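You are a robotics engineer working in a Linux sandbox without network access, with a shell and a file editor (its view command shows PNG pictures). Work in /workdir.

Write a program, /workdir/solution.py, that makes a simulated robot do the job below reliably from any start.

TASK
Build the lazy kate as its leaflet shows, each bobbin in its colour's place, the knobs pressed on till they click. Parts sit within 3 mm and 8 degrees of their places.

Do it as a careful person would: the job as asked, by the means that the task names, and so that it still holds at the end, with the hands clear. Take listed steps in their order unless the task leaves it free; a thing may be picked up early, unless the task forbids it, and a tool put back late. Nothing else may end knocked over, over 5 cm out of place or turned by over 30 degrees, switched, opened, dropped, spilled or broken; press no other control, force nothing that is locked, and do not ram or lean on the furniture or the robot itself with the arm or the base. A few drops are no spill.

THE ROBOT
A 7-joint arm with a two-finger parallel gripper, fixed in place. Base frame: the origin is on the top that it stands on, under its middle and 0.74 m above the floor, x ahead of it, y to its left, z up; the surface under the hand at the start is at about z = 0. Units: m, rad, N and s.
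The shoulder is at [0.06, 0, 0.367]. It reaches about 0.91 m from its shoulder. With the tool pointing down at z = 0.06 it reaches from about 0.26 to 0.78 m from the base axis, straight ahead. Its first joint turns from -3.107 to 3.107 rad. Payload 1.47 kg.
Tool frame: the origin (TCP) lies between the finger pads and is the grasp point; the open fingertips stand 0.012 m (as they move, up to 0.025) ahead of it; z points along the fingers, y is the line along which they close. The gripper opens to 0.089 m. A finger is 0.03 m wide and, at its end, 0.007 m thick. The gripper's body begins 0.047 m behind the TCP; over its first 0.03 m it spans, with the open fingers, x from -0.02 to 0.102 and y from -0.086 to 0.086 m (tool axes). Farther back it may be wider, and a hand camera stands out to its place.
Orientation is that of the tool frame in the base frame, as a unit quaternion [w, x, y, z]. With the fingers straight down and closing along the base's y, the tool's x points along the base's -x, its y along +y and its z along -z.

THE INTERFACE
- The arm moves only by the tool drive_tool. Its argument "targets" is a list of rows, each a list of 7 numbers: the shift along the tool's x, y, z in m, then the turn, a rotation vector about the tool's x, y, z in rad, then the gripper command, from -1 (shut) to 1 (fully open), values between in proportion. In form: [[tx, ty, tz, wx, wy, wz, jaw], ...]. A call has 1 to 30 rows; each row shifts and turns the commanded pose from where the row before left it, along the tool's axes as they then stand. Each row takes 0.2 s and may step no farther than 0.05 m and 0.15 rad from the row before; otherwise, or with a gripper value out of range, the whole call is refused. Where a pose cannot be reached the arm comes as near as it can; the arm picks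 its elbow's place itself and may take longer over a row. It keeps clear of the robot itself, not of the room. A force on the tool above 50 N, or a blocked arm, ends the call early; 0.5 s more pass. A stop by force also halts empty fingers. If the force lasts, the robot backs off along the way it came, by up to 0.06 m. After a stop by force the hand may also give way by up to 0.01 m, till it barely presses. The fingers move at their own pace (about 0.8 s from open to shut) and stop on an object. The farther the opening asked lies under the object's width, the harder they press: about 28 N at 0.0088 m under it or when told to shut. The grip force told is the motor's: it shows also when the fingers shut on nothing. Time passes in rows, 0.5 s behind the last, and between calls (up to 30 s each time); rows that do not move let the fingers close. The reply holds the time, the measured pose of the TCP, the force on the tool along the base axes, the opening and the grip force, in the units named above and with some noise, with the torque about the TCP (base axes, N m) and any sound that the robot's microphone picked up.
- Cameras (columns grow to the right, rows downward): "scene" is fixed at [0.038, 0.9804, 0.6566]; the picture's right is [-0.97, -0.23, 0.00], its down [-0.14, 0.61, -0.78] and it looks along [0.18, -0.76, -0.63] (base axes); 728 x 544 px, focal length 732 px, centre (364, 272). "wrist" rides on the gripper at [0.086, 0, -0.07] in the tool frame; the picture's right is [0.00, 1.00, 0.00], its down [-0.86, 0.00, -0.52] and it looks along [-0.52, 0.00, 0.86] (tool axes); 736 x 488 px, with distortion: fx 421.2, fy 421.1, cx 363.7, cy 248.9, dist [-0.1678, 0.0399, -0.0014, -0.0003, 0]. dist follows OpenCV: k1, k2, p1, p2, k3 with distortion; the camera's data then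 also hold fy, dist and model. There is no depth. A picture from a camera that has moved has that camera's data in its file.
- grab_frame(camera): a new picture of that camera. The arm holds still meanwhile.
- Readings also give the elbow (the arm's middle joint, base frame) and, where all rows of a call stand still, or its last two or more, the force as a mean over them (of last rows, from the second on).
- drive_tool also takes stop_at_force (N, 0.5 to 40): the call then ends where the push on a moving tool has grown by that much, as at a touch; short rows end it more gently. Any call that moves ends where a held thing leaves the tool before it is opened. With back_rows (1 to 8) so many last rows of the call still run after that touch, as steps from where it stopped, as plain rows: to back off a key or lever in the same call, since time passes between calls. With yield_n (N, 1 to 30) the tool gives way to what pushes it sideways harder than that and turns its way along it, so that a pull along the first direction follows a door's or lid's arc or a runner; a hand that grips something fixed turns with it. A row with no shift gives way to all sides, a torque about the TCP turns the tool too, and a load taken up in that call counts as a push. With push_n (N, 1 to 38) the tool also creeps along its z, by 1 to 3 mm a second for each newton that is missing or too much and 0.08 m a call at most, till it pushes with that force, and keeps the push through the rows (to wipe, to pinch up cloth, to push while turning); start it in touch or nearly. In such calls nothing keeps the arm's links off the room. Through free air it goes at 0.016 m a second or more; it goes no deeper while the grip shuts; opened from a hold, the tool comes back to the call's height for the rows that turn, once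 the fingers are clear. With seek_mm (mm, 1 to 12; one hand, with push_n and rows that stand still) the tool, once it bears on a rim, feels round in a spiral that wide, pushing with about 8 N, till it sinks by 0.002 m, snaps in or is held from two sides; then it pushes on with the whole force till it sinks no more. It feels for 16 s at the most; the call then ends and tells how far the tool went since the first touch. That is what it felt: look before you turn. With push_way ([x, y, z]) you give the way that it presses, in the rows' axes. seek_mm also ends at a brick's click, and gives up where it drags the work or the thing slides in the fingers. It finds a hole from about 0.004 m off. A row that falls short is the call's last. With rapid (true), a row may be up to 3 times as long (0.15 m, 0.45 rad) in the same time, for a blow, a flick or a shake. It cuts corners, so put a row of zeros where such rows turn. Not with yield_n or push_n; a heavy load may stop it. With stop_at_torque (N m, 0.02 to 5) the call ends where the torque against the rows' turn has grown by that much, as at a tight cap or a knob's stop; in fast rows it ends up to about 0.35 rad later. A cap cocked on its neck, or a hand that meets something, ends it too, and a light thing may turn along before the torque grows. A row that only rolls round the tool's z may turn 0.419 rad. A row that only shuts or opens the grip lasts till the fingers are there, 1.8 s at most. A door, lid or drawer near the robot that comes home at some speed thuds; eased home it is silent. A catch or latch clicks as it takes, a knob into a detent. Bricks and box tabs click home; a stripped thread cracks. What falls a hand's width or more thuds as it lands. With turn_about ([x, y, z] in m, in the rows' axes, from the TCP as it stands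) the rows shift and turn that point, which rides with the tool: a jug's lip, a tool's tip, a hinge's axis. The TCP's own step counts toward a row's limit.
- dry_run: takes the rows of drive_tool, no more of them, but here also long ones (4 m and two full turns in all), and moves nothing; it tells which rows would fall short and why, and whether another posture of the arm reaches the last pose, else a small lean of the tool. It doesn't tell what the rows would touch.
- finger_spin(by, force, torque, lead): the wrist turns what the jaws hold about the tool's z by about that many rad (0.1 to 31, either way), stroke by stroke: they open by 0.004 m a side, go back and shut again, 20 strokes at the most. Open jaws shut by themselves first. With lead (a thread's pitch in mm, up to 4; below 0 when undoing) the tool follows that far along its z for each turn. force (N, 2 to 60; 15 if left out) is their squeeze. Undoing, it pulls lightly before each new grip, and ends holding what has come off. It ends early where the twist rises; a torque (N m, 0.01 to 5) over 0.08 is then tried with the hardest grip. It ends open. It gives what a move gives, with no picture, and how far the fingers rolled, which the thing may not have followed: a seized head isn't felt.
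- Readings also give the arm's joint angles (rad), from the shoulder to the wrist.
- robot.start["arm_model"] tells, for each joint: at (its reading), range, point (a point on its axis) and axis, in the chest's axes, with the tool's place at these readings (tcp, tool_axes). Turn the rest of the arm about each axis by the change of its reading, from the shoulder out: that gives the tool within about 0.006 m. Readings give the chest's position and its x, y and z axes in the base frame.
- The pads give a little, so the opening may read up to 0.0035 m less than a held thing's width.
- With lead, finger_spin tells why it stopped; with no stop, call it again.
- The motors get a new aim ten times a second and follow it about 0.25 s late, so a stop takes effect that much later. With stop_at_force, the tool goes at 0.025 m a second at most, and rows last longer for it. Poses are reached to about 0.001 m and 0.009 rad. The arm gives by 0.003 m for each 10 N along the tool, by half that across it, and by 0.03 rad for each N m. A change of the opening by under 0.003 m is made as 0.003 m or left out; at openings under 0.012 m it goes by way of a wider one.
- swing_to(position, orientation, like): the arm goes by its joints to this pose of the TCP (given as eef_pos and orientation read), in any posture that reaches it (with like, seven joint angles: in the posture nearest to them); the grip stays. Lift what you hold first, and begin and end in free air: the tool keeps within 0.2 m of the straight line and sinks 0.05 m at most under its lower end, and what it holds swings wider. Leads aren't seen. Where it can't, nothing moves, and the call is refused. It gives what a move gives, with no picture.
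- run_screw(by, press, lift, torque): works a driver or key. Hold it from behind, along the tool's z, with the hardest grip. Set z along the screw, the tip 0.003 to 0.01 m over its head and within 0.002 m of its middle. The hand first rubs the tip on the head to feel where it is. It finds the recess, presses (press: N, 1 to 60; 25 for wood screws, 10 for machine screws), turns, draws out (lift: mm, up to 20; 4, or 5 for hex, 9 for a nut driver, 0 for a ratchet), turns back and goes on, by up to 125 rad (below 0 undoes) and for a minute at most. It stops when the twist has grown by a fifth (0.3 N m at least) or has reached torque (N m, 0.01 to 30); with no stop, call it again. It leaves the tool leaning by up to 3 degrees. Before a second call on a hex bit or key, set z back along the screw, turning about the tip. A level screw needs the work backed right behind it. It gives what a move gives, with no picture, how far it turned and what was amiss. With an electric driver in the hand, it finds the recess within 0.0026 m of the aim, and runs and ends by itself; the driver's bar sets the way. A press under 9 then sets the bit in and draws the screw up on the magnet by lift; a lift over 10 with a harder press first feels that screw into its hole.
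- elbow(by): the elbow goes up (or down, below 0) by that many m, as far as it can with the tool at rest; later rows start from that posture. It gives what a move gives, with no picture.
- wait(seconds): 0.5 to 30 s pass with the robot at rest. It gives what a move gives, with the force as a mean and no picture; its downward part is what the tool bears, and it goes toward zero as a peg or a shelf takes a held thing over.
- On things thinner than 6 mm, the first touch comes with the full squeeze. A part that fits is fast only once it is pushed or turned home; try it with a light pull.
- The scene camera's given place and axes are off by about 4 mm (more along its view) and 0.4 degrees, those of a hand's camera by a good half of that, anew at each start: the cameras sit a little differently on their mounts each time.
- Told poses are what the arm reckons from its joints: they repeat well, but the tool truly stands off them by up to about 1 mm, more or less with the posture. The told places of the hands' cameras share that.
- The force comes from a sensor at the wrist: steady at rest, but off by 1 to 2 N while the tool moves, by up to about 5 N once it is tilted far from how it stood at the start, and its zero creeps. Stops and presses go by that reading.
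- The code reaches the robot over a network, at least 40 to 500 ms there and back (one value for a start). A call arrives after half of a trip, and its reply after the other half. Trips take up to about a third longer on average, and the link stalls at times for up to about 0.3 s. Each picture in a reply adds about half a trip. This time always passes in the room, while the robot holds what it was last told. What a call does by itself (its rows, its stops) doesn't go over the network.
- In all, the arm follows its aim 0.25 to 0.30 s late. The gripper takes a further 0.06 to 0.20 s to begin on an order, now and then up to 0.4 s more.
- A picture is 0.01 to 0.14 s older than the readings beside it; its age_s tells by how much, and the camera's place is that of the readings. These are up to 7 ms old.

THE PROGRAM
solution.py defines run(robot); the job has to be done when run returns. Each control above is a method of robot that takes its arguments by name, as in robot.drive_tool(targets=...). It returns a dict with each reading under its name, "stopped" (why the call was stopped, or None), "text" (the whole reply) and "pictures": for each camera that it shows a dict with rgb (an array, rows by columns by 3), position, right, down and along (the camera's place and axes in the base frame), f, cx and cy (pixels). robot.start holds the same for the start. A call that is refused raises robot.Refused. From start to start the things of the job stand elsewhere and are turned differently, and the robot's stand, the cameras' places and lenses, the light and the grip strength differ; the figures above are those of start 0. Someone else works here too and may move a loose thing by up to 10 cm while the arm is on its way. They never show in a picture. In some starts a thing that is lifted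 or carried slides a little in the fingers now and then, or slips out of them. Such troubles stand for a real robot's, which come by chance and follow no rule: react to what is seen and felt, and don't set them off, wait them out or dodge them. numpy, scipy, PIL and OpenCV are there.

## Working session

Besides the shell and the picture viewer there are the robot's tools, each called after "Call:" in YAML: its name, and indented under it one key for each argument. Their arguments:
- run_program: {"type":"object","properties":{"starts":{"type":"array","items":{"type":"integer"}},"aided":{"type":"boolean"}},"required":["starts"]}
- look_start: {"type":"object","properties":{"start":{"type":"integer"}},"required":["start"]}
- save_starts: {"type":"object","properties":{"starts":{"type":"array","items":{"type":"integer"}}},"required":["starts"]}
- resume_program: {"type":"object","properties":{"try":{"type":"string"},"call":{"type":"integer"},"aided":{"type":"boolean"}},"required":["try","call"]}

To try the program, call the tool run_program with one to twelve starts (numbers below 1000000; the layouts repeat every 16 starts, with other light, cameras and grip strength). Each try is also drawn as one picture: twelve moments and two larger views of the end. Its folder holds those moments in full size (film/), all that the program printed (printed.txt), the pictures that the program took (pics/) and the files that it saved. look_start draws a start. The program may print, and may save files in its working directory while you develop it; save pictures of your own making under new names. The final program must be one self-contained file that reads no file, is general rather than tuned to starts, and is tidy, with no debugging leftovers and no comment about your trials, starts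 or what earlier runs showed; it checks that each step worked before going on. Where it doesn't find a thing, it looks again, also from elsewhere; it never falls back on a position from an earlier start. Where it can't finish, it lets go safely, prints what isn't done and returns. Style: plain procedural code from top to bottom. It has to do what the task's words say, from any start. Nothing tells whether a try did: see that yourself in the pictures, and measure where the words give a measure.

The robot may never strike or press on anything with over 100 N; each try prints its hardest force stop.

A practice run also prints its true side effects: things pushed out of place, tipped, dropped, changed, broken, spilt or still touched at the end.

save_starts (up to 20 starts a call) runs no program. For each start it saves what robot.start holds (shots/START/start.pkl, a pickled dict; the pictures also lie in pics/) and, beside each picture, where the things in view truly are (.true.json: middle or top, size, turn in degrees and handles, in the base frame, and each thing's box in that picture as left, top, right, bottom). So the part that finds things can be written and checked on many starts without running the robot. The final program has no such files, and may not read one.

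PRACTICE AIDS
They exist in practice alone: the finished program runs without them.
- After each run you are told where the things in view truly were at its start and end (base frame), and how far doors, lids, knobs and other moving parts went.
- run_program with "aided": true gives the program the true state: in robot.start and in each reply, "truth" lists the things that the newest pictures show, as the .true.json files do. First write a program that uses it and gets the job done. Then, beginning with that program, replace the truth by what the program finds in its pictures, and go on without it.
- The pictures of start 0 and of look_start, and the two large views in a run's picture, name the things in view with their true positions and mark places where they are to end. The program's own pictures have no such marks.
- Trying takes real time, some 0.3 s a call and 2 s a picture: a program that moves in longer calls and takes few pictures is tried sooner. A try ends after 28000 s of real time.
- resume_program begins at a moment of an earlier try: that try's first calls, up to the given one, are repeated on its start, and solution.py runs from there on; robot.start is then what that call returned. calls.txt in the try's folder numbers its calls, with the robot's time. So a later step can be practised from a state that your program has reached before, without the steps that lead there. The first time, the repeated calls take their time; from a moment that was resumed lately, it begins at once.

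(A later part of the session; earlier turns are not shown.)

```bash
cd /workdir; cat src/d_stray.py src/e_plan.py
```

```text
# ---------------------------------------------------------------- finding things anew

# How a loose part can rest: the height of its middle, its axis's angle from upright and its roll about that axis.
RESTS = {"rod": [(0.0066, 93, 0)], "disc": [(0.004, 0, 0), (0.013, 25, 0)], "bobbin": [(0.05, 0, 0), (0.029, 90, 0)],
         "knob": [(0.0125, 0, 0), (0.012, 90, 0), (0.011, 180, 0)],
         "guide": [(0.058, 0, 0), (0.008, 90, 90), (0.01, 88, 0)]}
# How far down a part's axis may point. Discs and bobbins are the same either way up.
LOWEST_AXIS = {"rod": -0.8, "disc": -0.3, "bobbin": -0.3, "knob": -np.inf, "guide": -0.8}
STRAY_MATCH = {"bobbin": 0.42, "disc": 0.5, "knob": 0.5, "rod": 0.52, "guide": 0.55}
NEARBY, LEVEL_PLAY = level_grid(0.012, 0.001), (0.003, 0.003, 0, 0, 0, 0.015)


def resting_poses(kind, rest, count):
    """A part resting so above the origin, turned in count ways if that makes a difference."""
    height, pitch, roll = rest
    pose = frame(Z * height, turn(Y * pitch * DEG) @ turn(Z * roll * DEG)) @ frame(-Z * HEIGHT[kind] / 2)
    count = count if pitch % 180 else 16 if kind == "guide" else 1
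    return [standing(0, 0, 0, yaw) @ pose for yaw in np.linspace(0, 2 * np.pi, count, endpoint=False)]


def blocking(thing):
    """The solids that may hide a thing."""
    return solids_of(other for other in world.things if other is not thing and other is not arm.held
                     and norm(other["pose"][:3, 3] - thing["pose"][:3, 3]) < 0.25)


def locate(thing, shots, shifts=NEARBY, play=LEVEL_PLAY):
    """A thing's pose, measured anew near where it is believed to be; None if it is not seen there."""
    kind, others = thing["kind"], blocking(thing)
    pose = shifted(thing["pose"], shifts[match(kind, thing["pose"], shots, shifts, others).argmax()])
    pose = fit(kind, pose, shots, play, frame(pose[:3, 3]), others)
    score = match(kind, pose, shots, others=others)[0]
    log("locate", kind, score, (pose - thing["pose"])[:3, 3] * 1000)
    stayed = kind in PARTS and norm((pose - thing["pose"])[:3, 3]) < 0.003
    return pose if score > GOOD_MATCH[kind] * (0.7 if stayed else 1) else None


def sight(part, shots, shifts=NEARBY, play=LEVEL_PLAY):
    """Like locate, but with a closer look from several sides before the part is taken to be gone."""
    pose = locate(part, shots, shifts, play) if shots else None
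    if pose is None:
        pose = locate(part, look_round(middle_of(part), NEAR, (-60, 10, 80)), shifts, play)
    return pose


def move_along(support, pose):
    """Give the base or a tray a new pose, and take along what stands on it."""
    back, half = inv(support["pose"]), SUPPORTS[support["kind"]][0]
    for thing in world.things:
        if np.all(np.abs((back @ thing["pose"])[:2, 3]) < half):
            thing["pose"] = pose @ back @ thing["pose"]


def follow(support):
    """Measure the base or a tray anew, searching for it if it has been moved. Gives the pictures of it."""
    kind, top = support["kind"], BASE_TOP if support is world.base else TRAY_RIM
    for _ in range(2):
        shots = look_round(carry(support["pose"], Z * 0.04), MIDDLING, (-70, 0, 70), 0, 0.22)
        pose = locate(support, shots, level_grid(0.004, 0.001))
        if pose is not None:
            move_along(support, pose)
            return shots
        shots += look_round(support["pose"][:3, 3], FAR, (-50, 50), -10, HIGH)
        found = scan_flat(kind, top, shots, yaw_of(support["pose"]) + np.arange(-87, 90, 3) * DEG, 4)
        pose = best_fit(kind, [pose for _, pose in found if norm((pose - support["pose"])[:3, 3]) < 0.16], shots)
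        if pose is not None:
            move_along(support, pose)
    raise Trouble(f"the {kind} was not found again")


def unexplained(shot):
    """The picture without the edges of the fingers and of the things that are known."""
    eye, keep = camera_of(shot)[:3, 3], cv2.erode(shot["clear"], np.ones((7, 7), np.uint8))
    solids = [solid for thing in world.things for solid in posed(SHAPES[thing["kind"]], thing["pose"])]
    for solid in solids:
        points, ways = edge_points(dict(solid, edges="top foot sides" if solid["half"][2] else "top"), eye)
        shown = ~hidden(points, eye, solids) & ((points - eye) @ shot["told"][:3, 2] > 0.05)
        ways *= max(solid["half"].max() / 22, 0.0013)
        strokes = np.stack([project(shot, points - ways), project(shot, points + ways)], axis=1)
        cv2.polylines(keep, np.rint(strokes[shown]).astype(np.int32), False, 0, 4)
    return dict(shot, edges=shot["edges"] * keep)


def lean(kind, pose, shots, eye):
    """Refine a pose that looks right from the eye, letting the part lie higher and lean on something."""
    random = np.random.default_rng(0)
    for scale in (1, 0.6, 0.35, 0.2):
        middle = middle_of(dict(kind=kind, pose=pose))
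        ray = (eye - middle) / (eye - middle)[2]
        shifts = scale * random.normal(size=(300, 5)) @ np.vstack([0.002 * np.eye(3), 0.015 * ray, 0.005 * pose[:3, 2]])
        turns = scale * random.normal(size=(50, 3)) * (0.17, 0.17, 0.07)
        shifts[0] = turns[0] = 0
        tries = [swivelled(pose, middle, vector) for vector in turns]
        scores = np.array([match(kind, tried, shots, shifts) for tried in tries])
        row, column = np.unravel_index(scores.argmax(), scores.shape)
        pose = shifted(tries[row], shifts[column])
    return fit(kind, pose, shots, (0.002, 0.002, 0.002, 0.05, 0.05, 0.05), frame(middle), reaches=(3, 2))


def is_borne(kind, pose):
    """Whether a part in this pose would rest on something."""
    points = skin(posed(SHAPES[kind], pose))
    return points[:, 2].min() < 0.008 or clearance(points, surroundings()) < 0.008


def strays(kind, shots, centre, reach, step, count):
    """Scores and poses, the best first, of an unknown part that stands, lies or leans near the centre."""
    shots, found = [unexplained(shot) for shot in shots], []
    for rest, shot in product(RESTS[kind], shots):
        poses = resting_poses(kind, rest, max(int(2.4 * HEIGHT[kind] / step), 12))
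        for pose in search(kind, poses, [shot], centre, reach, step, count):
            middle = middle_of(dict(kind=kind, pose=pose))
            flat = fit(kind, pose, shots, LEVEL_PLAY, frame(middle), reaches=(3, 2))
            leaning = lean(kind, pose, shots, camera_of(shot)[:3, 3])
            middle = middle_of(dict(kind=kind, pose=leaning))
            reverse = swivelled(leaning, middle, leaning[:3, 0] * np.pi)
            reverse = fit(kind, reverse, shots, LEVEL_PLAY, frame(middle), reaches=(3, 2))
            for handicap, pose in ((0, flat), (0.05, leaning), (0.06, reverse)):
                if not is_taken(kind, pose) and is_borne(kind, pose) and pose[2, 2] >= LOWEST_AXIS[kind]:
                    found.append((match(kind, pose, shots, others=blocking(dict(pose=pose)))[0] - handicap, pose))
    return sorted(found, key=lambda entry: -entry[0])


def hunt(kind):
    """Look for the missing parts of a kind: where one was last seen, then farther and farther from there."""
    start = world.last_seen.get(kind, world.base["pose"][:3, 3]) * [1, 1, 0]
    centres = [np.r_[SHOULDER, 0] + turn(Z * azimuth * DEG) @ X * radius
               for radius, step in ((0.3, 50), (0.56, 28)) for azimuth in range(-100, 101, step)]
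    for centre in [start] + sorted(centres, key=lambda centre: norm(centre - start)):
        if not is_missing(kind):
            return
        examined = []
        for score, rough in strays(kind, look_round(centre, FAR, (-60, 10, 80), 0, 0.22), centre, 0.22, 0.003, 2):
            place = middle_of(dict(kind=kind, pose=rough))
            is_new = all(norm(place - other) > 0.025 for other in examined)
            if is_missing(kind) and score > 0.3 and is_new and len(examined) < 4:
                examined.append(place)
                shots = look_round(place, NEAR + HEIGHT[kind] / 3, (-70, 0, 70))
                found = strays(kind, shots, place, 0.02, 0.0016, 1)
                log("stray", kind, score, place * 1000, [f"{s:.2f}/{np.arccos(min(p[2, 2], 1)) / DEG:.0f}" for s, p in found[:6]])
                if found and found[0][0] > STRAY_MATCH[kind]:
                    add_part(kind, found[0][1], shots)
    if is_missing(kind):
        raise Lost(f"a {kind} was not found")


# ---------------------------------------------------------------- choosing a grip

# Grips, the best first: the height on the part's axis that the pads take, how far behind the fingertips that lies,
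# and the hand's turn about the part. Across the guide's ring the pads have to stay below it.
GRIPS = {"rod": [(0.12, 0.02, 0), (0.09, 0.003, 0), (0.067, 0.004, 0), (0.05, 0.004, 0), (0.135, 0.004, 0),
                 (0.005, 0.005, 0)],
         "disc": [(0.007, 0.0055, 0), (0.007, 0.003, 0)],
         "bobbin": [(0.09, 0.018, 0), (0.06, 0.014, 0)],
         "knob": [(0.018, 0.015, 0), (0.018, 0.01, 0), (0.018, 0.005, 0), (0.012, 0.001, 0), (0.007, 0.001, 0)],
         "guide": [(0.079, 0.018, 90), (0.08, 0.016, 0), (0.09, 0.008, 0), (0.07, 0.005, 90), (0.07, 0.005, 0)]}
TILTS = [0] + [side * tilt for tilt in (5, 10, 15, 20, 30, 38, 45, 52, 60, 90, 120, 128, 135, 142, 150)
               for side in (-1, 1)]
ASIDES = (0, -0.006, 0.006, -0.011, 0.011)       # how far from the pads' middle the part may sit
# Ways to touch a thing with the shut fingers: their tilt, and how far from their ends' middle it is touched.
TOUCHES = [(0, 0), (0, -0.011), (0, 0.011)]
TOUCHES += [(side * tilt, side * 0.014) for tilt in (8, 16, 30, 45) for side in (-1, 1)]
# How far short of its seat a part may be let go, to slide the rest: the palm cannot follow a disc down its rod.
SHORT = {"rod": (0,), "disc": (0.066,), "bobbin": (0,), "knob": (0,), "guide": (0, 0.006, 0.012)}
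RELEASE_GAP = 0.004
NO_PLAN = (np.inf, None, None, None)


def hold_for(kind, height, depth, spin, tilt, aside):
    """The part's pose in the tool's frame for a grip."""
    axes = hand_axes(spin * DEG, tilt * DEG)
    return inv(frame(Z * height - axes @ [aside, 0, fingertip(WIDTH[kind]) - depth], axes))


def spins_of(kind):
    """The turns about its own axis that make no difference to a part."""
    return [standing(0, 0, 0, angle * DEG) for angle in range(0, 360, 180 if kind == "guide" else 15)]


def reach_cost(tool):
    """How awkward it is for the arm to bring the tool straight down to this pose and up again."""
    if tool[2, 2] > -0.48 or any(norm(tool - barred) < 0.05 for barred in world.barred):
        return np.inf
    return max(strain(tool), strain(shifted(tool, Z * 0.06)))


def crowding(part, pose, hold, gap, solids):
    """How tight it is for the hand, opened by the gap, to come straight down to a part in this pose.

    A grip is chosen with room to spare, so that it still serves if the part sits a little otherwise in the fingers.
    """
    tool, width, held = pose @ inv(hold), WIDTH[part["kind"]], part is arm.held
    closing, points = carry(tool, pads_skin(width, gap)), carry(tool, hand_skin(width + 2 * gap))
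    low = np.vstack([closing, points[points[:, 2] < max(BASE_TOP, points[:, 2].min()) + 0.001]])
    if (low[:, 2] - ground(low)).min() < (0 if held else 0.0008) or not is_forearm_free(tool, solids):
        return np.inf
    own, room = solids_of([dict(part, pose=pose)]), 2 * clearance(closing, solids, 0.0055)
    for rise in (0, 0.015, 0.04, 0.08):
        room = clearance(points + Z * rise, solids + COLUMNS, room)
        room = room if held else min(room, 6 * clearance(points + Z * rise, own, 0.002))
        if room < (0 if held else 0.002):
            return np.inf
    return ((0.011 - room) / 0.0045) ** 2


def cheapest(part, options, limit=np.inf):
    """Of options (extra cost, the part's pose, hold, gap) the best under the limit, with its whole cost in front."""
    best, around = NO_PLAN, (surroundings(part), surroundings(part, world.base))
    ranked = [(extra + reach_cost(pose @ inv(hold)), pose, hold, gap) for extra, pose, hold, gap in options]
    for cost, pose, hold, gap in sorted(ranked, key=first):
        if cost < min(best[0], limit):
            over_base = ground((pose @ inv(hold))[None, :3, 3])[0] == BASE_TOP
            cost += crowding(part, pose, hold, gap, around[int(over_base)])
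            best = min(best, (cost, pose, hold, gap), key=first)
    return best


def plan_placing(part, hold, seat, shorts=(0,), limit=np.inf):
    """The best way to bring a part, held so, to a seat: the cost, and the part's pose where it is let go."""
    return cheapest(part, [(rank / 2, shifted(seat @ spin, Z * short), hold, RELEASE_GAP)
                           for spin, (rank, short) in product(spins_of(part["kind"]), enumerate(shorts))], limit)[:2]


def plan_grip(part, start, goals, shorts=(0,)):
    """The best way to take a part from the start pose to one of the goals, each given with a cost of its own.

    Gives the whole cost, the hold, the fingers' gap and the goal.
    """
    kind, best = part["kind"], NO_PLAN
    options = [(rank / 2 + abs(tilt) / 8 + abs(aside) * 120, (*grip, tilt, aside))
               for (rank, grip), tilt, aside in product(enumerate(GRIPS[kind]), TILTS, ASIDES)]
    for cost, grip in sorted(options):
        if goals and cost + goals[0][0] + 0.3 < best[0]:
            hold = hold_for(kind, *grip)
            takings = [(cost + extra, start, hold @ spin, gap)
                       for spin, (gap, extra) in product(spins_of(kind), ((0.009, 0), (0.004, 0.6)))]
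            taking, _, taken, gap = cheapest(part, takings, best[0] - goals[0][0])
            for extra, goal in goals:
                if taking + extra < best[0]:
                    placing = plan_placing(part, hold, goal, shorts, best[0] - taking - extra)[0]
                    best = min(best, (taking + extra + placing, taken, gap, goal), key=first)
    return best


def open_places(part):
    """Places on the trays and on the table between the known things, the most open and the handiest first."""
    solids, grid = surroundings(part), level_grid(0.7, 0.025)
    amid = np.vstack([skin(solids_of(all_of("tray") + all_of("leaflet")), 0.3)[:, :2], SHOULDER])
    amid = cv2.convexHull(amid.astype(np.float32))
    places = [place for place in grid + np.outer(ground(grid), Z) if place[2] < BASE_TOP
              and 0.25 < norm(place[:2] - SHOULDER) < 0.6 and cv2.pointPolygonTest(amid, tuple(place[:2]), True) > 0.03]
    places.sort(key=lambda place: abs(norm(place[:2] - SHOULDER) - 0.42) / 25
                - clearance(place[None] + Z * 0.1, solids, 0.1))
    kept = []
    for place in places:
        if (len(kept) < 10 and all(norm(place - other) > 0.06 for other in kept)
                and clearance(place[None], solids) > 0.025):
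            kept.append(place)
    return kept


def free_spots(part, pitch):
    """Poses, with their costs, in which a part can rest in the open with its axis so many degrees from upright."""
    kind, solids, spots = part["kind"], surroundings(part), []
    for (rank, place), rest, yaw in product(enumerate(open_places(part)), RESTS[kind], (180, -125, 125, 0)):
        spot = standing(*place, azimuth_of(place) + yaw * DEG) @ resting_poses(kind, rest, 1)[0]
        points = skin(posed(SHAPES[kind], spot))
        wanted = abs(rest[1] - pitch) < 5 and (pitch or yaw == 180 or kind == "guide")
        if wanted and np.ptp(ground(points)) == 0 and clearance(points + Z * 0.008, solids) > 0.007:
            spots.append((rank / 4, spot))
    return spots


def plan_touch(part, way=np.zeros(3)):
    """The cost and the tool's pose for setting the shut fingertips on a part's top and going this way from there."""
    points, middle = skin(solids_of([part]), 0.003), middle_of(part)[:2]
    top = np.r_[middle, points[norm(points[:, :2] - middle, axis=1) < 0.008, 2].max()]
    solids, best = surroundings(part), (np.inf, None)
    for (tilt, aside), heading in product(TOUCHES, range(0, 360, 15)):
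        axes = hand_axes(heading * DEG, tilt * DEG)
        tool = frame(top - axes @ [aside, 0, fingertip(0)], axes)
        cost = reach_cost(tool) + abs(tilt) / 8 + abs(aside) * 100
        if cost < best[0] and is_forearm_free(tool, solids):
            hand = carry(tool, hand_skin(0))
            room = min(clearance(hand + shift, solids + COLUMNS, 0.01) for shift in (Z * 0.001, Z * 0.02, way))
            if room > 0.001 and hand[:, 2].min() > top[2] - 0.002:
                best = min(best, (cost + (0.01 - room) * 800, tool), key=first)
    return best


def plan_drag(part):
    """The cost, the tool's pose and the way for sliding a part away from what is round it and towards the open."""
    points, solids, places = skin(solids_of([part]), 0.004) + Z * 0.001, surroundings(part), open_places(part)
    ways = [turn(Z * angle * DEG) @ X * 0.03 for angle in range(0, 360, 15)]
    ways.sort(key=lambda way: norm(places - middle_of(part) - way, axis=1).min() / 3
              - sum(clearance(points + way * share, solids, 0.02) for share in (0.2, 0.6, 1)))
    plans = [(*plan_touch(part, way), way) for way in ways[:8]]
    return min(((cost + rank, tool, way) for rank, (cost, tool, way) in enumerate(plans)), key=first)
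```

```bash
cd /workdir; cat src/f_handle.py src/g_job.py
```

```text
# ---------------------------------------------------------------- handling

def centred(hold):
    """The hold with the part midway between the pads, wherever the parts held so far were seen to sit."""
    return shifted(hold, Y * (np.median(arm.middles or 0) - hold[1, 3]))


def pinched(hold, shifts):
    """Those shifts of a hold that leave the part's axis between the pads."""
    axis = carry(hold, np.outer(np.linspace(0, HEIGHT[arm.held["kind"]], 40), Z)) - Z * (fingertip(arm.opening) - 0.02)
    beyond = np.abs(axis + shifts[:, None])[..., [0, 2]] - (0.015, 0.02)
    return shifts[beyond.max(2).min(1) < 0.003]


def refit_hold(hold, views, angles, shifts, play):
    """The best match and hold among the swivels about the pads and the shifts of a hold, refined."""
    kind, pads, found = arm.held["kind"], frame(Z * (fingertip(arm.opening) - 0.012), arm.level), [(-1, hold)]
    for angle in angles:
        tried = swivelled(hold, pads[:3, 3], Y * angle * DEG)
        slides = pinched(tried, shifts)
        if len(slides):
            scores = match(kind, tried, views, slides) - 2 * norm(slides, axis=1) - abs(angle) / 300
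            found.append((scores.max(), shifted(tried, slides[scores.argmax()])))
    hold = fit(kind, max(found, key=first)[1], views, play, pads, reaches=(3, 2, 2))
    return match(kind, hold, views)[0], hold


def measure_hold(shots):
    """Measure how the part sits in the fingers. Tells whether it is seen to sit about as it did.

    A slide or swivel along the camera's ray hardly shows, so one is believed only if it fits far better.
    """
    views = [dict(shot, told=inv(shot["tool"]) @ shot["told"], load=[]) for shot in shots]
    good, nudges = GOOD_MATCH[arm.held["kind"]], level_grid(0.004, 0.0005) * [1, 0.5, 0] @ arm.level.T
    score, kept = refit_hold(arm.hold, views, [0], nudges, (0.001, 0.0004, 0.0005, 0.004, 0.008, 0))
    searches = [(kept, range(-20, 21), 0.014), (arm.hold, range(-50, 51, 2), 0.045)]
    for start, angles, reach in searches[:1 if score > good + 0.1 else 2]:
        slid_score, slid = refit_hold(start, views, angles, level_grid(reach, 0.001)[:, [0, 2, 1]],
                                      (0.002, 0.0004, 0.002, 0.004, 0.02, 0))
        log("hold", *[f"{s:.2f} {np.round((hold - arm.hold)[:3, 3] * 1000, 1)} "
                      f"{turn_vector(hold[:3, :3] @ arm.hold[:3, :3].T)[1] / DEG:.1f}" for s, hold in ((score, kept), (slid_score, slid))])
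        if slid_score - 0.13 > max(score, good):
            arm.hold = centred(slid)
            return False
    if score > good:
        arm.middles.append(kept[1, 3])
        arm.hold = centred(kept)
    return score > good


def hover_over(tool, part):
    """The tool pose raised till the fingertips are clear above the part."""
    top = skin(solids_of([part]))[:, 2].max()
    return shifted(tool, Z * (top + 0.022 - carry(tool, hand_skin(WIDTH[part["kind"]]))[:, 2].min()))


def lower(depth, pace, touch):
    """Go straight down by the depth. Tells whether that went without a touch."""
    return drive([shifted(arm.aim, -Z * depth)], pace, touch=touch)


def take(part, hold, gap):
    """Pick a part up with the given hold, after a last look at it, and lift the fingers clear of where it stood."""
    kind = part["kind"]
    order_jaws(WIDTH[kind] + 2 * gap)
    travel(hover_over(part["pose"] @ inv(hold), part))
    pose = locate(part, [snap()])
    if pose is None:
        world.barred.append(part["pose"] @ inv(hold))
        raise Trouble(f"a {kind} is not where it was")
    part["pose"], tool = pose, pose @ inv(hold)
    drive([hover_over(tool, part)])
    if not drive([tool], 0.005, touch=6) and norm(arm.pose[:3, 3] - tool[:3, 3]) > 0.002:
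        world.barred.append(tool)
        raise Trouble(f"the hand met something on its way to a {kind}")
    settle(tool, Z * fingertip(WIDTH[kind]))
    arm.hold = centred(inv(arm.pose) @ pose)
    arm.level = turn(Y * np.arctan2(-tool[2, 0], -tool[2, 2]))      # the axes of an untilted hand, in the tool's frame
    set_jaws(0)
    if abs(arm.opening - WIDTH[kind]) > 0.007:
        set_jaws(WIDTH[kind] + 2 * gap)
        raise Trouble(f"the fingers missed a {kind}")
    arm.held, arm.mishaps = part, 0
    part.pop("dropped", None)
    drive([hover_over(arm.aim, part)], 0.01)


def let_go(pose):
    """Open the fingers a little, leaving the part in this pose, and lift them clear of it."""
    part, arm.held = arm.held, None
    top = dict(part, pose=arm.pose @ arm.hold)
    part["pose"] = pose
    set_jaws(WIDTH[part["kind"]] + 2 * RELEASE_GAP)
    drive([hover_over(arm.aim, top)], 0.015)


def set_down(spot):
    """Stand or lay the held part on a free spot."""
    _, pose = plan_placing(arm.held, arm.hold, spot)
    if pose is None:
        raise Trouble(f"a {arm.held['kind']} cannot be set down in this grip")
    travel(shifted(pose, Z * 0.035) @ inv(arm.hold))
    if lower(0.02, 0.005, 4):
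        lower(0.03, 0.002, 2)
    let_go(pose)


def unload():
    """Leave whatever is in the fingers on an open place: standing if may be, or else as it is held."""
    part, place = arm.held, open_places(arm.held)[0]
    for _, spot in free_spots(part, 0) if part else ():
        if plan_placing(part, arm.hold, spot)[1] is not None:
            return set_down(spot)
    over = from_polar([azimuth_of(place), norm(place[:2] - SHOULDER), 0.2, *to_polar(arm.aim)[3:]])
    foot = carry(over, arm.hold[:3, 3])
    travel(shifted(over, (place - foot) * [1, 1, 0]))
    lower(0.19, 0.004, 3)
    if part:
        part["pose"], arm.held = standing(*place, yaw_of(arm.pose @ arm.hold)), None
    set_jaws(arm.opening + 0.016)
    drive([shifted(arm.aim, Z * 0.12)], 0.015)


def touch_top(part, tool):
    """Bring the shut fingertips down on a part's top, where it is to be felt with the tool in this pose."""
    if tool is None:
        raise Trouble(f"the fingers cannot get at a {part['kind']}")
    order_jaws(0)
    travel(shifted(tool, Z * 0.02))
    if lower(0.035, 0.003, 3):
        raise Trouble(f"a {part['kind']} was not felt in its place")


def press(part, forces):
    """Press on a part's top, harder each time, till it clicks."""
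    touch_top(part, plan_touch(part)[1])
    for force in forces:
        if not arm.clicked:
            lower(0.028, 0.001, force)
            log("pressed", force, arm.clicked, (carry(arm.pose, Z * fingertip(0)) - part["pose"][:3, 3]) * 1000, arm.reading["force"])
    drive([shifted(arm.aim, Z * 0.03)], 0.01)


def draw_out(part):
    """Slide a low part that cannot be gripped where it lies into the open, with the fingertips on its top."""
    if part["pose"][2, 2] * HEIGHT[part["kind"]] > 0.07:
        raise Trouble(f"the fingers cannot get at a {part['kind']}")
    _, tool, way = plan_drag(part)
    touch_top(part, tool)
    drive([shifted(arm.aim, way)], 0.003, push_n=5, push_way=(-Z @ tool[:3, :3]).tolist())
    drive([shifted(arm.aim, Z * 0.05)], 0.01)
    part["pose"] = shifted(part["pose"], way)


# ---------------------------------------------------------------- putting parts in their places

RIM_GIVE = 0.0008     # how far a foot that misses seems to sink into the rim


def next_probe(misses):
    """The most promising offset from where the mate seems to be, given the offsets that missed it."""
    offsets = level_grid(0.006, 0.00025)
    belief = (1 + (norm(offsets, axis=1) / 0.0011) ** 2) ** -2
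    for miss in misses:
        belief *= 1 - 0.9 * np.exp(-(norm(offsets - miss, axis=1) / 0.0008) ** 4)
    return offsets[cv2.GaussianBlur(belief.reshape(2 * [int(len(belief) ** 0.5)]), (0, 0), 1.5).argmax()]


def probe(entry, offset, above, bite):
    """Lower the foot at this offset from the entry, more firmly once it is in. Gives where it stopped short, if so."""
    settle(shifted(entry, offset + Z * above) @ inv(arm.hold), arm.hold[:3, 3])
    for force in (3, 7):
        through = lower(above + bite, 0.001, force)
        offset = (arm.pose @ arm.hold)[:3, 3] - entry[:3, 3]
        log("probe", through, offset * 1000, force)
        above = offset[2]
        if through or above < -0.7 * bite:
            return None
        if above > -0.003:
            break
    return offset


def feel_in(entry, bite, misses, tries):
    """Bring the held part's foot through the entry pose by the bite, trying round about where it meets the rim.

    A rim that is met too high or too low tells how far off the hold was measured along the camera's ray.
    The hold is watched between the tries, but for the guide's: the bobbins hide its foot.
    """
    watched = arm.held["kind"] != "guide"
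    for count in range(tries):
        offset = probe(entry, next_probe(misses), 0.004 if count else 0.02, bite)
        if offset is None:
            return True
        misses.append(offset * [1, 1, 0])
        drive([shifted(arm.aim, Z * (0.004 - min(offset[2], 0)))])
        if abs(offset[2] + RIM_GIVE) > 0.002 and (watched or count == 0):
            ray = arm.hold[:3, 3] - CAMERA_PLACE
            arm.hold = shifted(arm.hold, -ray * (offset[2] + RIM_GIVE) / min(arm.pose[2, :3] @ ray, -0.5 * norm(ray)))
            misses.clear()
        if watched:
            measure_hold([snap()])
    return False


def seat_of(step):
    kind, place = step
    return world.base["pose"] @ frame([*(SOCKET if kind == "guide" else HOLES[place]), SEAT_HEIGHT[kind]])


def beside(tool, shift):
    """The tool's pose shifted by as much of the shift as there is room for."""
    points, solids = load_skin(arm.opening), surroundings(arm.held)
    poses = [shifted(tool, shift * share) for share in (1, 0.7, 0.4)]
    return next((pose for pose in poses if strain(pose) < np.inf and is_free(pose, points, solids, 0.008)), tool)


def aim_at(step):
    """Bring the held part over its place and measure both, again from higher up if it has moved in the fingers.

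    Gives its seat, its entry and how far short of the seat it is to be let go.
    """
    kind, place = step
    rise = (BASE_TOP if kind in HOLDERS else SEAT_HEIGHT["rod"] + HEIGHT["rod"]) - SEAT_HEIGHT[kind]
    for room in (0.025, 0.05, 0.05):
        _, pose = plan_placing(arm.held, arm.hold, seat_of(step), SHORT[kind])
        if pose is None:
            raise Trouble(f"a {kind} cannot be brought to its place in this grip")
        spin = inv(seat_of(step)) @ pose
        short, spin = round(spin[2, 3], 4), frame(axes=spin[:3, :3])
        tool, shots = shifted(pose, Z * (rise - short + room)) @ inv(arm.hold), []
        for side in (-1, 1):
            travel(beside(tool, tool[:3, :3] @ [-0.025, side * 0.05, 0] * [1, 1, 0]))
            shots.append(snap())
        if measure_hold(shots):
            break
    base = locate(world.base, shots, level_grid(0.004, 0.001), (0.002, 0.002, 0, 0, 0, 0.01))
    if base is None:
        follow(world.base)
    else:
        move_along(world.base, base)
    seat = seat_of(step) @ spin
    entry = shifted(seat, Z * rise)
    if kind not in HOLDERS:
        rod = locate(world.built["rod", place], shots, np.zeros((1, 3)), (0.0005, 0.0005, 0.0005, 0.02, 0.02, 0))
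        if rod is not None:
            entry[:2, 3] = carry(rod, Z * HEIGHT["rod"])[:2]
    return seat, entry, short


def put(step):
    """Put the held part in its place. It is let go only when it is felt to have gone in."""
    part, (kind, place), misses = arm.held, step, []
    for tries in (4, 7, 9, 12):
        seat, entry, short = aim_at(step)
        travel(shifted(entry, Z * 0.024) @ inv(arm.hold))
        if feel_in(entry, min(entry[2, 3] - seat[2, 3] - (short or 0.003), 0.018), misses, tries):
            rest = (arm.pose @ arm.hold)[2, 3] - seat[2, 3] - (short or -0.012)
            if rest > 0.001:
                lower(rest, 0.004, 7)
            above = (arm.pose @ arm.hold)[2, 3] - seat[2, 3]
            log("down", ((arm.pose @ arm.hold)[:3, 3] - seat[:3, 3]) * 1000)
            if above < short + 0.008:
                let_go(seat)
                world.built[step] = part
                if kind == "disc":
                    drive([hover_over(arm.aim, world.built["rod", place])], 0.015)
                return
        drive([shifted(entry, Z * 0.024) @ inv(arm.hold)], 0.01)
    raise Trouble(f"a {kind} did not go in")


# ---------------------------------------------------------------- the job

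STEPS = [(kind, place) for kind in ("rod", "disc", "bobbin", "knob") for place in range(3)] + [("guide", 0)]
PLACE_NAMES = ("left", "middle", "right")
UP_AND_DOWN, SEAT_PLAY = np.outer(np.arange(-3, 16), Z) / 1000, (0.0005, 0.0005, 0.003, 0, 0, 0)
SEATED = 0.0022      # the most that a part may be seen to stand above its seat


def begin(robot):
    arm.robot, arm.held, arm.jaw, arm.clicked, arm.mishaps = robot, None, 1.0, False, 0
    arm.camera_places, arm.middles = [], []
    world.things, world.barred, world.last_seen = [], [], {}
    world.surveyed, world.built, world.done = False, {}, set()
    note(robot.start)
    arm.aim = arm.pose
    arm.model = {name: np.array(values) for name, values in robot.start["arm_model"].items()}
    arm.model.update(tool=arm.pose, point=arm.model["point"] + robot.start["chest position"])


def survey():
    """Find the base, the leaflet, the trays and the parts."""
    drive([shifted(arm.aim, Z * max(0.44 - arm.aim[2, 3], 0))])
    world.things, arm.mount = [], np.zeros(6)
    find_base()
    world.colours = read_leaflet()
    for side in (-1, 1):
        tray, shots = find_tray(side)
        find_holders(tray, shots)
        for kind in ("bobbin", "disc", "knob"):
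            find_parts(kind, shots, tray["pose"][:3, 3])
    for tray in all_of("tray"):
        if is_missing("rod") or is_missing("guide"):
            find_holders(tray, look_round(carry(tray["pose"], Z * 0.04), MIDDLING, (-100, -35, 35, 100), 10, 0.22))
    calibrate()
    world.surveyed = True


def loose(kind):
    return [part for part in all_of(kind) if not any(part is other for other in [arm.held, *world.built.values()])]


def verify(part, shots):
    """Measure a loose part anew, or strike it out if it is gone."""
    pose = sight(part, shots)
    if pose is None:
        forget(part)
    else:
        part["pose"] = pose


def review(step):
    """After a mishap: get the hand clear, give up a grip that has failed twice, and look what has moved."""
    rise_clear()
    arm.mishaps += 1
    if arm.jaw == -1 and arm.opening > 0.003 and (not arm.held or arm.mishaps > 1):
        unload()
    for part in loose(step[0]):
        if "dropped" in part and norm((part["dropped"] - seat_of(step))[:2, 3]) < 0.006:
            part["pose"], world.built[step] = seat_of(step), part
    shots = [shot for support in [world.base] + all_of("tray") for shot in follow(support)]
    for kind in PARTS:
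        for part in loose(kind):
            verify(part, [shot for shot in shots if norm((shot["told"] - part["pose"])[:2, 3]) < 0.4])


def choose(step):
    """The part for a step: of the bobbins the one of the place's colour, of the others the one most in the open."""
    kind, place = step
    for wanted in PARTS:
        hunt(wanted)
    if kind == "bobbin":
        hues = [hue_of(colour) for colour in world.colours[place:]]
        return min(permutations(loose(kind)),
                   key=lambda order: sum(norm(hue_of(part["colour"]) - hue) for part, hue in zip(order, hues)))[0]
    return min(loose(kind), key=lambda part: plan_direct(part, part["pose"], step)[0])


def plan_direct(part, start, step):
    """The plan for bringing a part to its place in one grip. Only a rod, which cannot stand, goes there from lying."""
    goals = [(0, seat_of(step))] if start[2, 2] > 0.7 or part["kind"] == "rod" else []
    return plan_grip(part, start, goals, SHORT[part["kind"]])


def plan_staging(part, step):
    """The plan for bringing a part to a free spot from where it can go on: standing if may be, or else lying."""
    upright = free_spots(part, 0)
    plan, lying = plan_grip(part, part["pose"], upright), free_spots(part, 90)
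    while plan[1] is None and lying:
        plan = plan_grip(part, part["pose"], lying)
        spot = plan[3]
        if spot is None:
            break
        if plan_direct(part, spot, step)[1] is None and plan_grip(part, spot, upright)[1] is None:
            plan, lying = NO_PLAN, [entry for entry in lying if entry[1] is not spot]
    return plan


def fetch(step):
    """Take the part for a step. One that lies badly for it is first stood up, laid anew or drawn into the open."""
    for _ in range(6):
        part = choose(step)
        _, hold, gap, _ = plan_direct(part, part["pose"], step)
        log("plan", hold is not None)
        if hold is not None:
            return take(part, hold, gap)
        _, hold, gap, spot = plan_staging(part, step)
        log("stage", hold is not None)
        if hold is None:
            draw_out(part)
        else:
            take(part, hold, gap)
            set_down(spot)
        verify(part, [snap()])
    raise Trouble(f"no grip on a {step[0]} was found")


def height_in_place(step, shots):
    """How far above its seat the step's part is seen to stand."""
    part = world.built[step]
    pose = sight(part, shots, UP_AND_DOWN, SEAT_PLAY)
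    if pose is None:
        del world.built[step]
        world.done.discard(step)
        forget(part)
        raise Trouble(f"a {step[0]} is not in its place")
    return pose[2, 3] - part["pose"][2, 3]


def do_step(step):
    """Put a part in its place, see that it is there, and press it home if it needs that."""
    kind = step[0]
    if step not in world.built:
        if not arm.held:
            fetch(step)
        arm.clicked = False
        put(step)
    height = height_in_place(step, [snap()])
    if kind == "knob" and not arm.clicked:
        press(world.built[step], (20, 30, 40))
        if not arm.clicked:
            raise Trouble("a knob did not click")
    elif kind != "knob" and height > SEATED:
        if kind in HOLDERS:
            press(world.built[step], (12,))
        if height_in_place(step, []) > SEATED:
            raise Trouble(f"a {kind} did not go all the way down")
    world.done.add(step)


def inspect():
    """Look at the finished kate from two sides."""
    shots = look_round(carry(world.base["pose"], Z * 0.08), MIDDLING, (-50, 50), -15, 0.25)
    for step in STEPS:
        if step[0] in ("bobbin", "knob", "guide"):
            height_in_place(step, shots)


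def run(robot):
    begin(robot)
    step, troubles = STEPS[0], []
    while len(troubles) < 20:
        try:
            if world.surveyed:
                review(step)
            else:
                survey()
            for step in STEPS:
                if step not in world.done:
                    log("STEP", step)
                    do_step(step)
            inspect()
            break
        except Trouble as trouble:
            print(f"Trouble: {trouble}.")
            log("TROUBLE", trouble)
            troubles.append((step, str(trouble)))
            if troubles.count(troubles[-1]) >= trouble.times:
                break
    with suppress(Trouble):
        if arm.held:
            rise_clear()
            unload()
    with suppress(Trouble):
        rise_clear()
    undone = [kind if kind == "guide" else f"{PLACE_NAMES[place]} {kind}"
              for kind, place in STEPS if (kind, place) not in world.done]
    print(f"Not done: {', '.join(undone)}." if undone else "The lazy kate is built.")
```

```bash
cd /workdir; ls runs | tail -30; cat dev/build.py; ls dev
```

```text
029_start204
029_start57
029_start76
029_start93
030_start57
031_start208
031_start209
031_start210
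031_start211
031_start212
031_start213
031_start214
031_start215
031_start217
031_start220
031_start221
031_start222
032_start208
033_start200
033_start201
033_start202
033_start203
033_start204
033_start205
033_start206
033_start207
033_start209
033_start210
033_start211
033_start213
import ast,glob,sys
src=''.join(open(f).read() for f in sorted(glob.glob('/workdir/src/*.py')))
open('/workdir/dev/core.py','w').write(src)
if sys.argv[1:]:
    src+=''.join(open(f'/workdir/dev/{n}.py').read() for n in sys.argv[1:])
else:
    drop=set()
    for n in ast.walk(ast.parse(src)):
        if isinstance(n,ast.Expr) and isinstance(n.value,ast.Call) and getattr(n.value.func,'id','')=='log':
            drop|=set(range(n.lineno,n.end_lineno+1))
    src=''.join(l for i,l in enumerate(src.splitlines(True),1) if i not in drop)
    ast.parse(src)
open('/workdir/solution.py','w').write(src)
a.png
b.png
build.py
c.png
cam.py
core.py
core_old.py
debug.py
dropper.py
drops.py
e_drift.py
e_margin.py
e_seek.py
e_stuck.py
ed.py
exp_head.py
g3.py
g4.py
g5.py
g6.py
g7.py
g8.py
gather.py
holds.py
knob.png
lib0.py
lint.py
m_scene0.png
m_scene1.png
m_scene2.png
m_scene3.png
m_wrist0.png
m_wrist1.png
m_wrist2.png
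m_wrist3.png
mkres.py
mont.py
mount0.npy
moved.py
o016.png
o019.png
off.py
reach.py
rod.png
slipper.py
stats.py
t1.py
t10.py
t11.py
t12.py
t13.py
t14.py
t15.py
t16.py
t17.py
t18.py
t2.py
t20.py
t206.py
t208.py
t209.py
t21.py
t22.py
t23.py
t24.py
t25.py
t26.py
t27.py
t28.py
t29.py
t3.py
t30.py
t31.py
t32.py
t33.py
t34.py
t35.py
t36.py
t37.py
t38.py
t39.py
t4.py
t5.py
t6.py
t7.py
t8.py
t9.py
tg.py
tg2.py
tile.py
vis0.py
x_fresh.py
x_rods.py
x_sw.py
```

```bash
cd /workdir; ls runs/033_start206 runs/033_start206/film; head -60 runs/033_start206/printed.txt | cut -c1-220; cat dev/debug.py dev/slipper.py dev/x_rods.py
```

```text
runs/033_start206:
calls.txt
film
film.png
log.txt
pics
printed.txt
shots.pkl
solution.py

runs/033_start206/film:
00_0s.png
01_34s.png
02_84s.png
03_109s.png
04_154s.png
05_193s.png
06_243s.png
07_305s.png
08_424s.png
09_543s.png
10_679s.png
11_815s.png
Trouble: the arm did not get to where it was sent.
Trouble: the arm was stopped on its way.
Trouble: a rod slipped out of the fingers.
RODS DONE


# ---- debugging hooks (never part of the final program)
import pickle as _pickle, time as _time
_LOG = open('log.txt', 'w'); _CALLS = [0]; _LIMIT = [2200]; _SHOTS = []
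def _fmt(v):
    if isinstance(v, np.ndarray): return str(np.round(v, 2).tolist())
    if isinstance(v, (float, np.floating)): return f'{v:.2f}'
    if isinstance(v, list): return '[' + ' '.join(map(_fmt, v)) + ']'
    return str(v).replace('\n', ' ')
def log(*a):
    print(f"[{_CALLS[0]} {getattr(arm,'reading',{}).get('time_s',0):.0f}s]", *map(_fmt, a), file=_LOG, flush=True)
class _Spy:
    def __init__(s, r): s.r = r; s.start = r.start; s.Refused = r.Refused
    def __getattr__(s, n):
        def call(**k):
            r = getattr(s.r, n)(**k)
            _CALLS[0] += 1
            if r.get('time_s', 0) > _LIMIT[0]: raise RuntimeError('time cap')
            if r.get('truth'): arm.truth = r['truth']
            odd = {a: b for a, b in r.items() if a not in _KNOWN and 'as much as was asked' not in str(b)}
            if odd: log('  !', n, odd)
            return r
        return call
_KNOWN = {'stopped','taken','stops so far','text','time_s','eef_pos','orientation','force','torque','gripper_width','grip_force','joint angles','elbow','chest position','chest axes','truth','pictures',"joints allow a turn about the tool's z of",'mean force'}
_begin = begin
def begin(robot): _begin(_Spy(robot))
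_snap = snap
def snap():
    s = _snap(); s['call'] = _CALLS[0]
    _SHOTS.append(dict(call=_CALLS[0], opening=arm.opening, mount=arm.mount, held=arm.held and arm.held['kind'], hold=getattr(arm, 'hold', None),
                       things=[dict(t) for t in world.things], pose=arm.pose, truth=getattr(arm, 'truth', None)))
    _pickle.dump(_SHOTS, open('shots.pkl', 'wb'))
    return s
_survey = survey
def survey():
    _survey(); log('mount', arm.mount * 1000)
    for t in world.things: log('  ', t['kind'], t['pose'][:3, 3] * 1000, yaw_of(t['pose']) / DEG)
_run = run
def run(robot):
    try: _run(robot)
    except Exception:
        import traceback; log('CRASH', traceback.format_exc()[-900:]); print('CRASH')


_aim_at = aim_at; _DROPPED = set(); _RNG = []
def aim_at(step):
    if not _RNG:
        _RNG.append(np.random.default_rng(int(abs(arm.model['tool'][0, 3]) * 1e6)))
        _RNG.append({(k, int(_RNG[0].integers(3)) if k != 'guide' else 0) for k in _KINDS})
    rng = _RNG[0]; kind = step[0]
    if step in _RNG[1] and step not in _DROPPED:
        _DROPPED.add(step)
        _, pose = plan_placing(arm.held, arm.hold, seat_of(step), SHORT[kind])
        rise = (BASE_TOP if kind in HOLDERS else .166) - pose[2, 3]
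        st = route(shifted(pose, Z * (rise + .025)) @ inv(arm.hold), load_skin(arm.opening), surroundings(arm.held))
        rows, poses = rows_along(st, .04); k = int(rng.integers(1, max(len(rows) * 4 // 5, 2)))
        drive(poses[:k]); rows, poses = rows_along(poses[k:k + 3] or poses[-1:], .04)
        rows += [[0] * 7 for _ in range(3)]
        for r in rows: r[6] = float(np.clip(2 * (WIDTH[kind] + .012) / .089 - 1, -1, 1))
        at = arm.pose @ arm.hold
        note(arm.robot.drive_tool(targets=rows)); arm.aim = poses[-1]; take_up_slack(.002)
        log('SLIPPER', step, at[:3, 3] * 1000)
        drive([arm.aim], rest=6)
    return _aim_at(step)
_hunt = hunt
def hunt(kind):
    if is_missing(kind):
        log('HUNT', kind, world.last_seen.get(kind), [(t['centre'], t['tilt']) for t in getattr(arm, 'truth', []) if t['name'].endswith(kind)])
    _hunt(kind)
_KINDS = ('rod', 'disc', 'bobbin', 'knob', 'guide')
_KINDS=('rod',); _LIMIT[0]=1500
_do=do_step
def do_step(step):
    if step[0]!='rod': raise KeyboardInterrupt
    _do(step)
_put=put
def put(step):
    log('PUT hold',arm.hold[:3,3]*1000,'axis',arm.hold[:3,2],'level',arm.level[:,2])
    _put(step)
_run2=run
def run(robot):
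    try: _run2(robot)
    except KeyboardInterrupt: print('RODS DONE')
```

```bash
cd /workdir; sed -n 20,75p runs/033_start206/log.txt | cut -c1-260; echo; sed -n 60,135p runs/033_start206/calls.txt | cut -c1-200
```

```text
[50 146s]    rod [245.23, -293.94, 10.0] 45.19
[50 146s]    disc [88.35, -338.35, 6.0] 0.00
[50 146s]    disc [190.07, -235.92, 6.0] 0.00
[50 146s]    disc [149.14, -297.07, 6.0] 0.00
[50 146s]    knob [131.68, -188.01, 6.0] 0.00
[50 146s]    knob [73.19, -269.56, 6.0] 0.00
[50 146s]    knob [2.61, -216.0, 0.0] 0.00
[50 146s] STEP ('rod', 0)
[50 146s] plan True
[53 151s] locate rod 0.76 [-0.27, 0.02, 0.0]
[56 159s]   settle [0.05, -0.52, -0.63] [0.06, -0.41, -0.63]
[57 160s]   settled [-0.55, 0.68, -0.53]
[59 164s] PUT hold [-0.48, 0.0, 125.4] axis [-0.0, -0.0, -1.0] level [0.0, 0.0, 1.0]
[63 170s] hold 0.81 [-1.2  0.7  0.1] -0.1 0.84 [-2.   0.6  1.9] -0.5
[63 170s] locate base 0.96 [-0.02, -0.16, 0.0]
[65 174s]   settle [0.48, 0.64, 0.03] [-0.07, 0.23, 0.04]
[66 175s]   settled [-0.32, 0.14, 0.23]
[68 185s] probe True [0.32, 0.46, -18.13] 3
[69 186s] down [0.68, 0.51, -0.34]
[72 190s] locate rod 0.85 [-0.2, 0.09, 0.51]
[72 190s] STEP ('rod', 1)
[72 190s] plan True
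[74 193s] locate rod 0.76 [-0.16, 0.38, 0.0]
[77 201s]   settle [-0.17, 0.1, -1.13] [-0.21, 0.13, -1.13]
[79 205s] PUT hold [0.02, 0.69, 126.0] axis [-0.0, 0.0, -1.0] level [0.0, 0.0, 1.0]
[84 210s]   ! drive_tool {'stopped in row 5': 'the force on the tool passed its limit at 52 N (the readings are from after the stop); the commanded pose is now the measured one'}
[84 212s] TROUBLE the arm did not get to where it was sent
[92 230s] locate base 0.92 [-0.05, 0.04, 0.0]
[99 243s] locate tray 0.95 [0.03, -0.31, 0.0]
[107 262s] locate tray 0.97 [-0.33, 0.21, 0.0]
[107 262s] locate bobbin 0.82 [0.06, 0.1, 0.0]
[107 262s] locate bobbin 0.79 [0.03, 0.18, 0.0]
[107 262s] locate bobbin 0.59 [-0.06, 0.12, 0.0]
[107 262s] locate disc 0.92 [0.19, -0.02, 0.0]
[107 262s] locate disc 0.90 [-0.01, -0.14, 0.0]
[107 262s] locate disc 0.78 [0.12, -0.19, 0.0]
[107 262s] locate knob 0.91 [0.29, -0.17, 0.0]
[107 262s] locate knob 0.93 [0.29, -0.09, 0.0]
[107 262s] locate knob 0.81 [0.1, 0.1, 0.0]
[107 262s] locate rod 0.73 [-0.16, -0.29, 0.0]
[107 262s] locate guide 0.62 [0.03, 0.21, 0.0]
[107 262s] STEP ('rod', 1)
[107 262s] PUT hold [0.02, 0.69, 126.0] axis [-0.0, 0.0, -1.0] level [0.0, 0.0, 1.0]
[108 267s] TROUBLE the arm was stopped on its way
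[120 293s] locate base 0.95 [0.0, 0.0, 0.0]
[126 305s] locate tray 0.95 [-0.03, 0.1, 0.0]
[133 322s] locate tray 0.97 [-0.03, 0.02, 0.0]
[133 322s] locate bobbin 0.82 [0.04, -0.14, 0.0]
[133 322s] locate bobbin 0.79 [0.06, -0.06, 0.0]
[133 322s] locate bobbin 0.76 [-1.21, 1.08, 0.0]
[133 322s] locate disc 0.92 [-0.07, 0.01, 0.0]
[133 322s] locate disc 0.90 [0.06, -0.03, 0.0]
[133 322s] locate disc 0.90 [-0.03, 0.11, 0.0]
[133 322s] locate knob 0.92 [0.04, -0.18, 0.0]
[133 322s] locate knob 0.93 [0.03, -0.04, 0.0]
[133 322s] locate knob 0.77 [0.06, -0.15, 0.0]

60 167.1 s swing_to
61 167.4 s grab_frame
62 169.9 s drive_tool
63 170.1 s grab_frame
64 173.0 s drive_tool
65 174.2 s drive_tool
66 175.4 s drive_tool
67 182.3 s drive_tool
68 184.7 s drive_tool
69 186.3 s drive_tool
70 187.9 s drive_tool
71 189.9 s drive_tool
72 190.2 s grab_frame
73 193.4 s swing_to
74 193.8 s grab_frame
75 195.2 s drive_tool
76 199.3 s drive_tool
77 200.6 s drive_tool
78 202.4 s drive_tool
79 204.9 s drive_tool
80 206.5 s swing_to
81 208.8 s swing_to
82 210.0 s drive_tool
83 210.3 s grab_frame
84 212.3 s drive_tool
85 214.2 s drive_tool
86 215.9 s swing_to
87 218.2 s swing_to
88 218.5 s grab_frame
89 223.9 s drive_tool
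90 224.2 s grab_frame
91 229.7 s drive_tool
92 230.0 s grab_frame
93 231.8 s swing_to
94 234.6 s swing_to
95 234.9 s grab_frame
96 239.4 s drive_tool
97 239.7 s grab_frame
98 243.4 s drive_tool
99 243.7 s grab_frame
100 247.0 s swing_to
101 248.6 s swing_to
102 250.9 s drive_tool
103 251.2 s grab_frame
104 256.6 s drive_tool
105 256.9 s grab_frame
106 262.3 s drive_tool
107 262.6 s grab_frame
108 266.7 s swing_to
109 268.5 s drive_tool
110 270.3 s swing_to
111 272.1 s swing_to
112 275.2 s drive_tool
113 276.8 s drive_tool
114 279.2 s drive_tool
115 281.5 s swing_to
116 281.8 s grab_frame
117 287.2 s drive_tool
118 287.5 s grab_frame
119 293.0 s drive_tool
120 293.3 s grab_frame
121 296.6 s swing_to
122 296.9 s grab_frame
123 300.5 s drive_tool
124 300.8 s grab_frame
125 305.3 s drive_tool
126 305.6 s grab_frame
127 308.6 s swing_to
128 310.4 s swing_to
129 310.7 s grab_frame
130 316.1 s drive_tool
131 316.4 s grab_frame
132 321.9 s drive_tool
133 322.1 s grab_frame
134 326.4 s swing_to
135 327.6 s drive_tool
```

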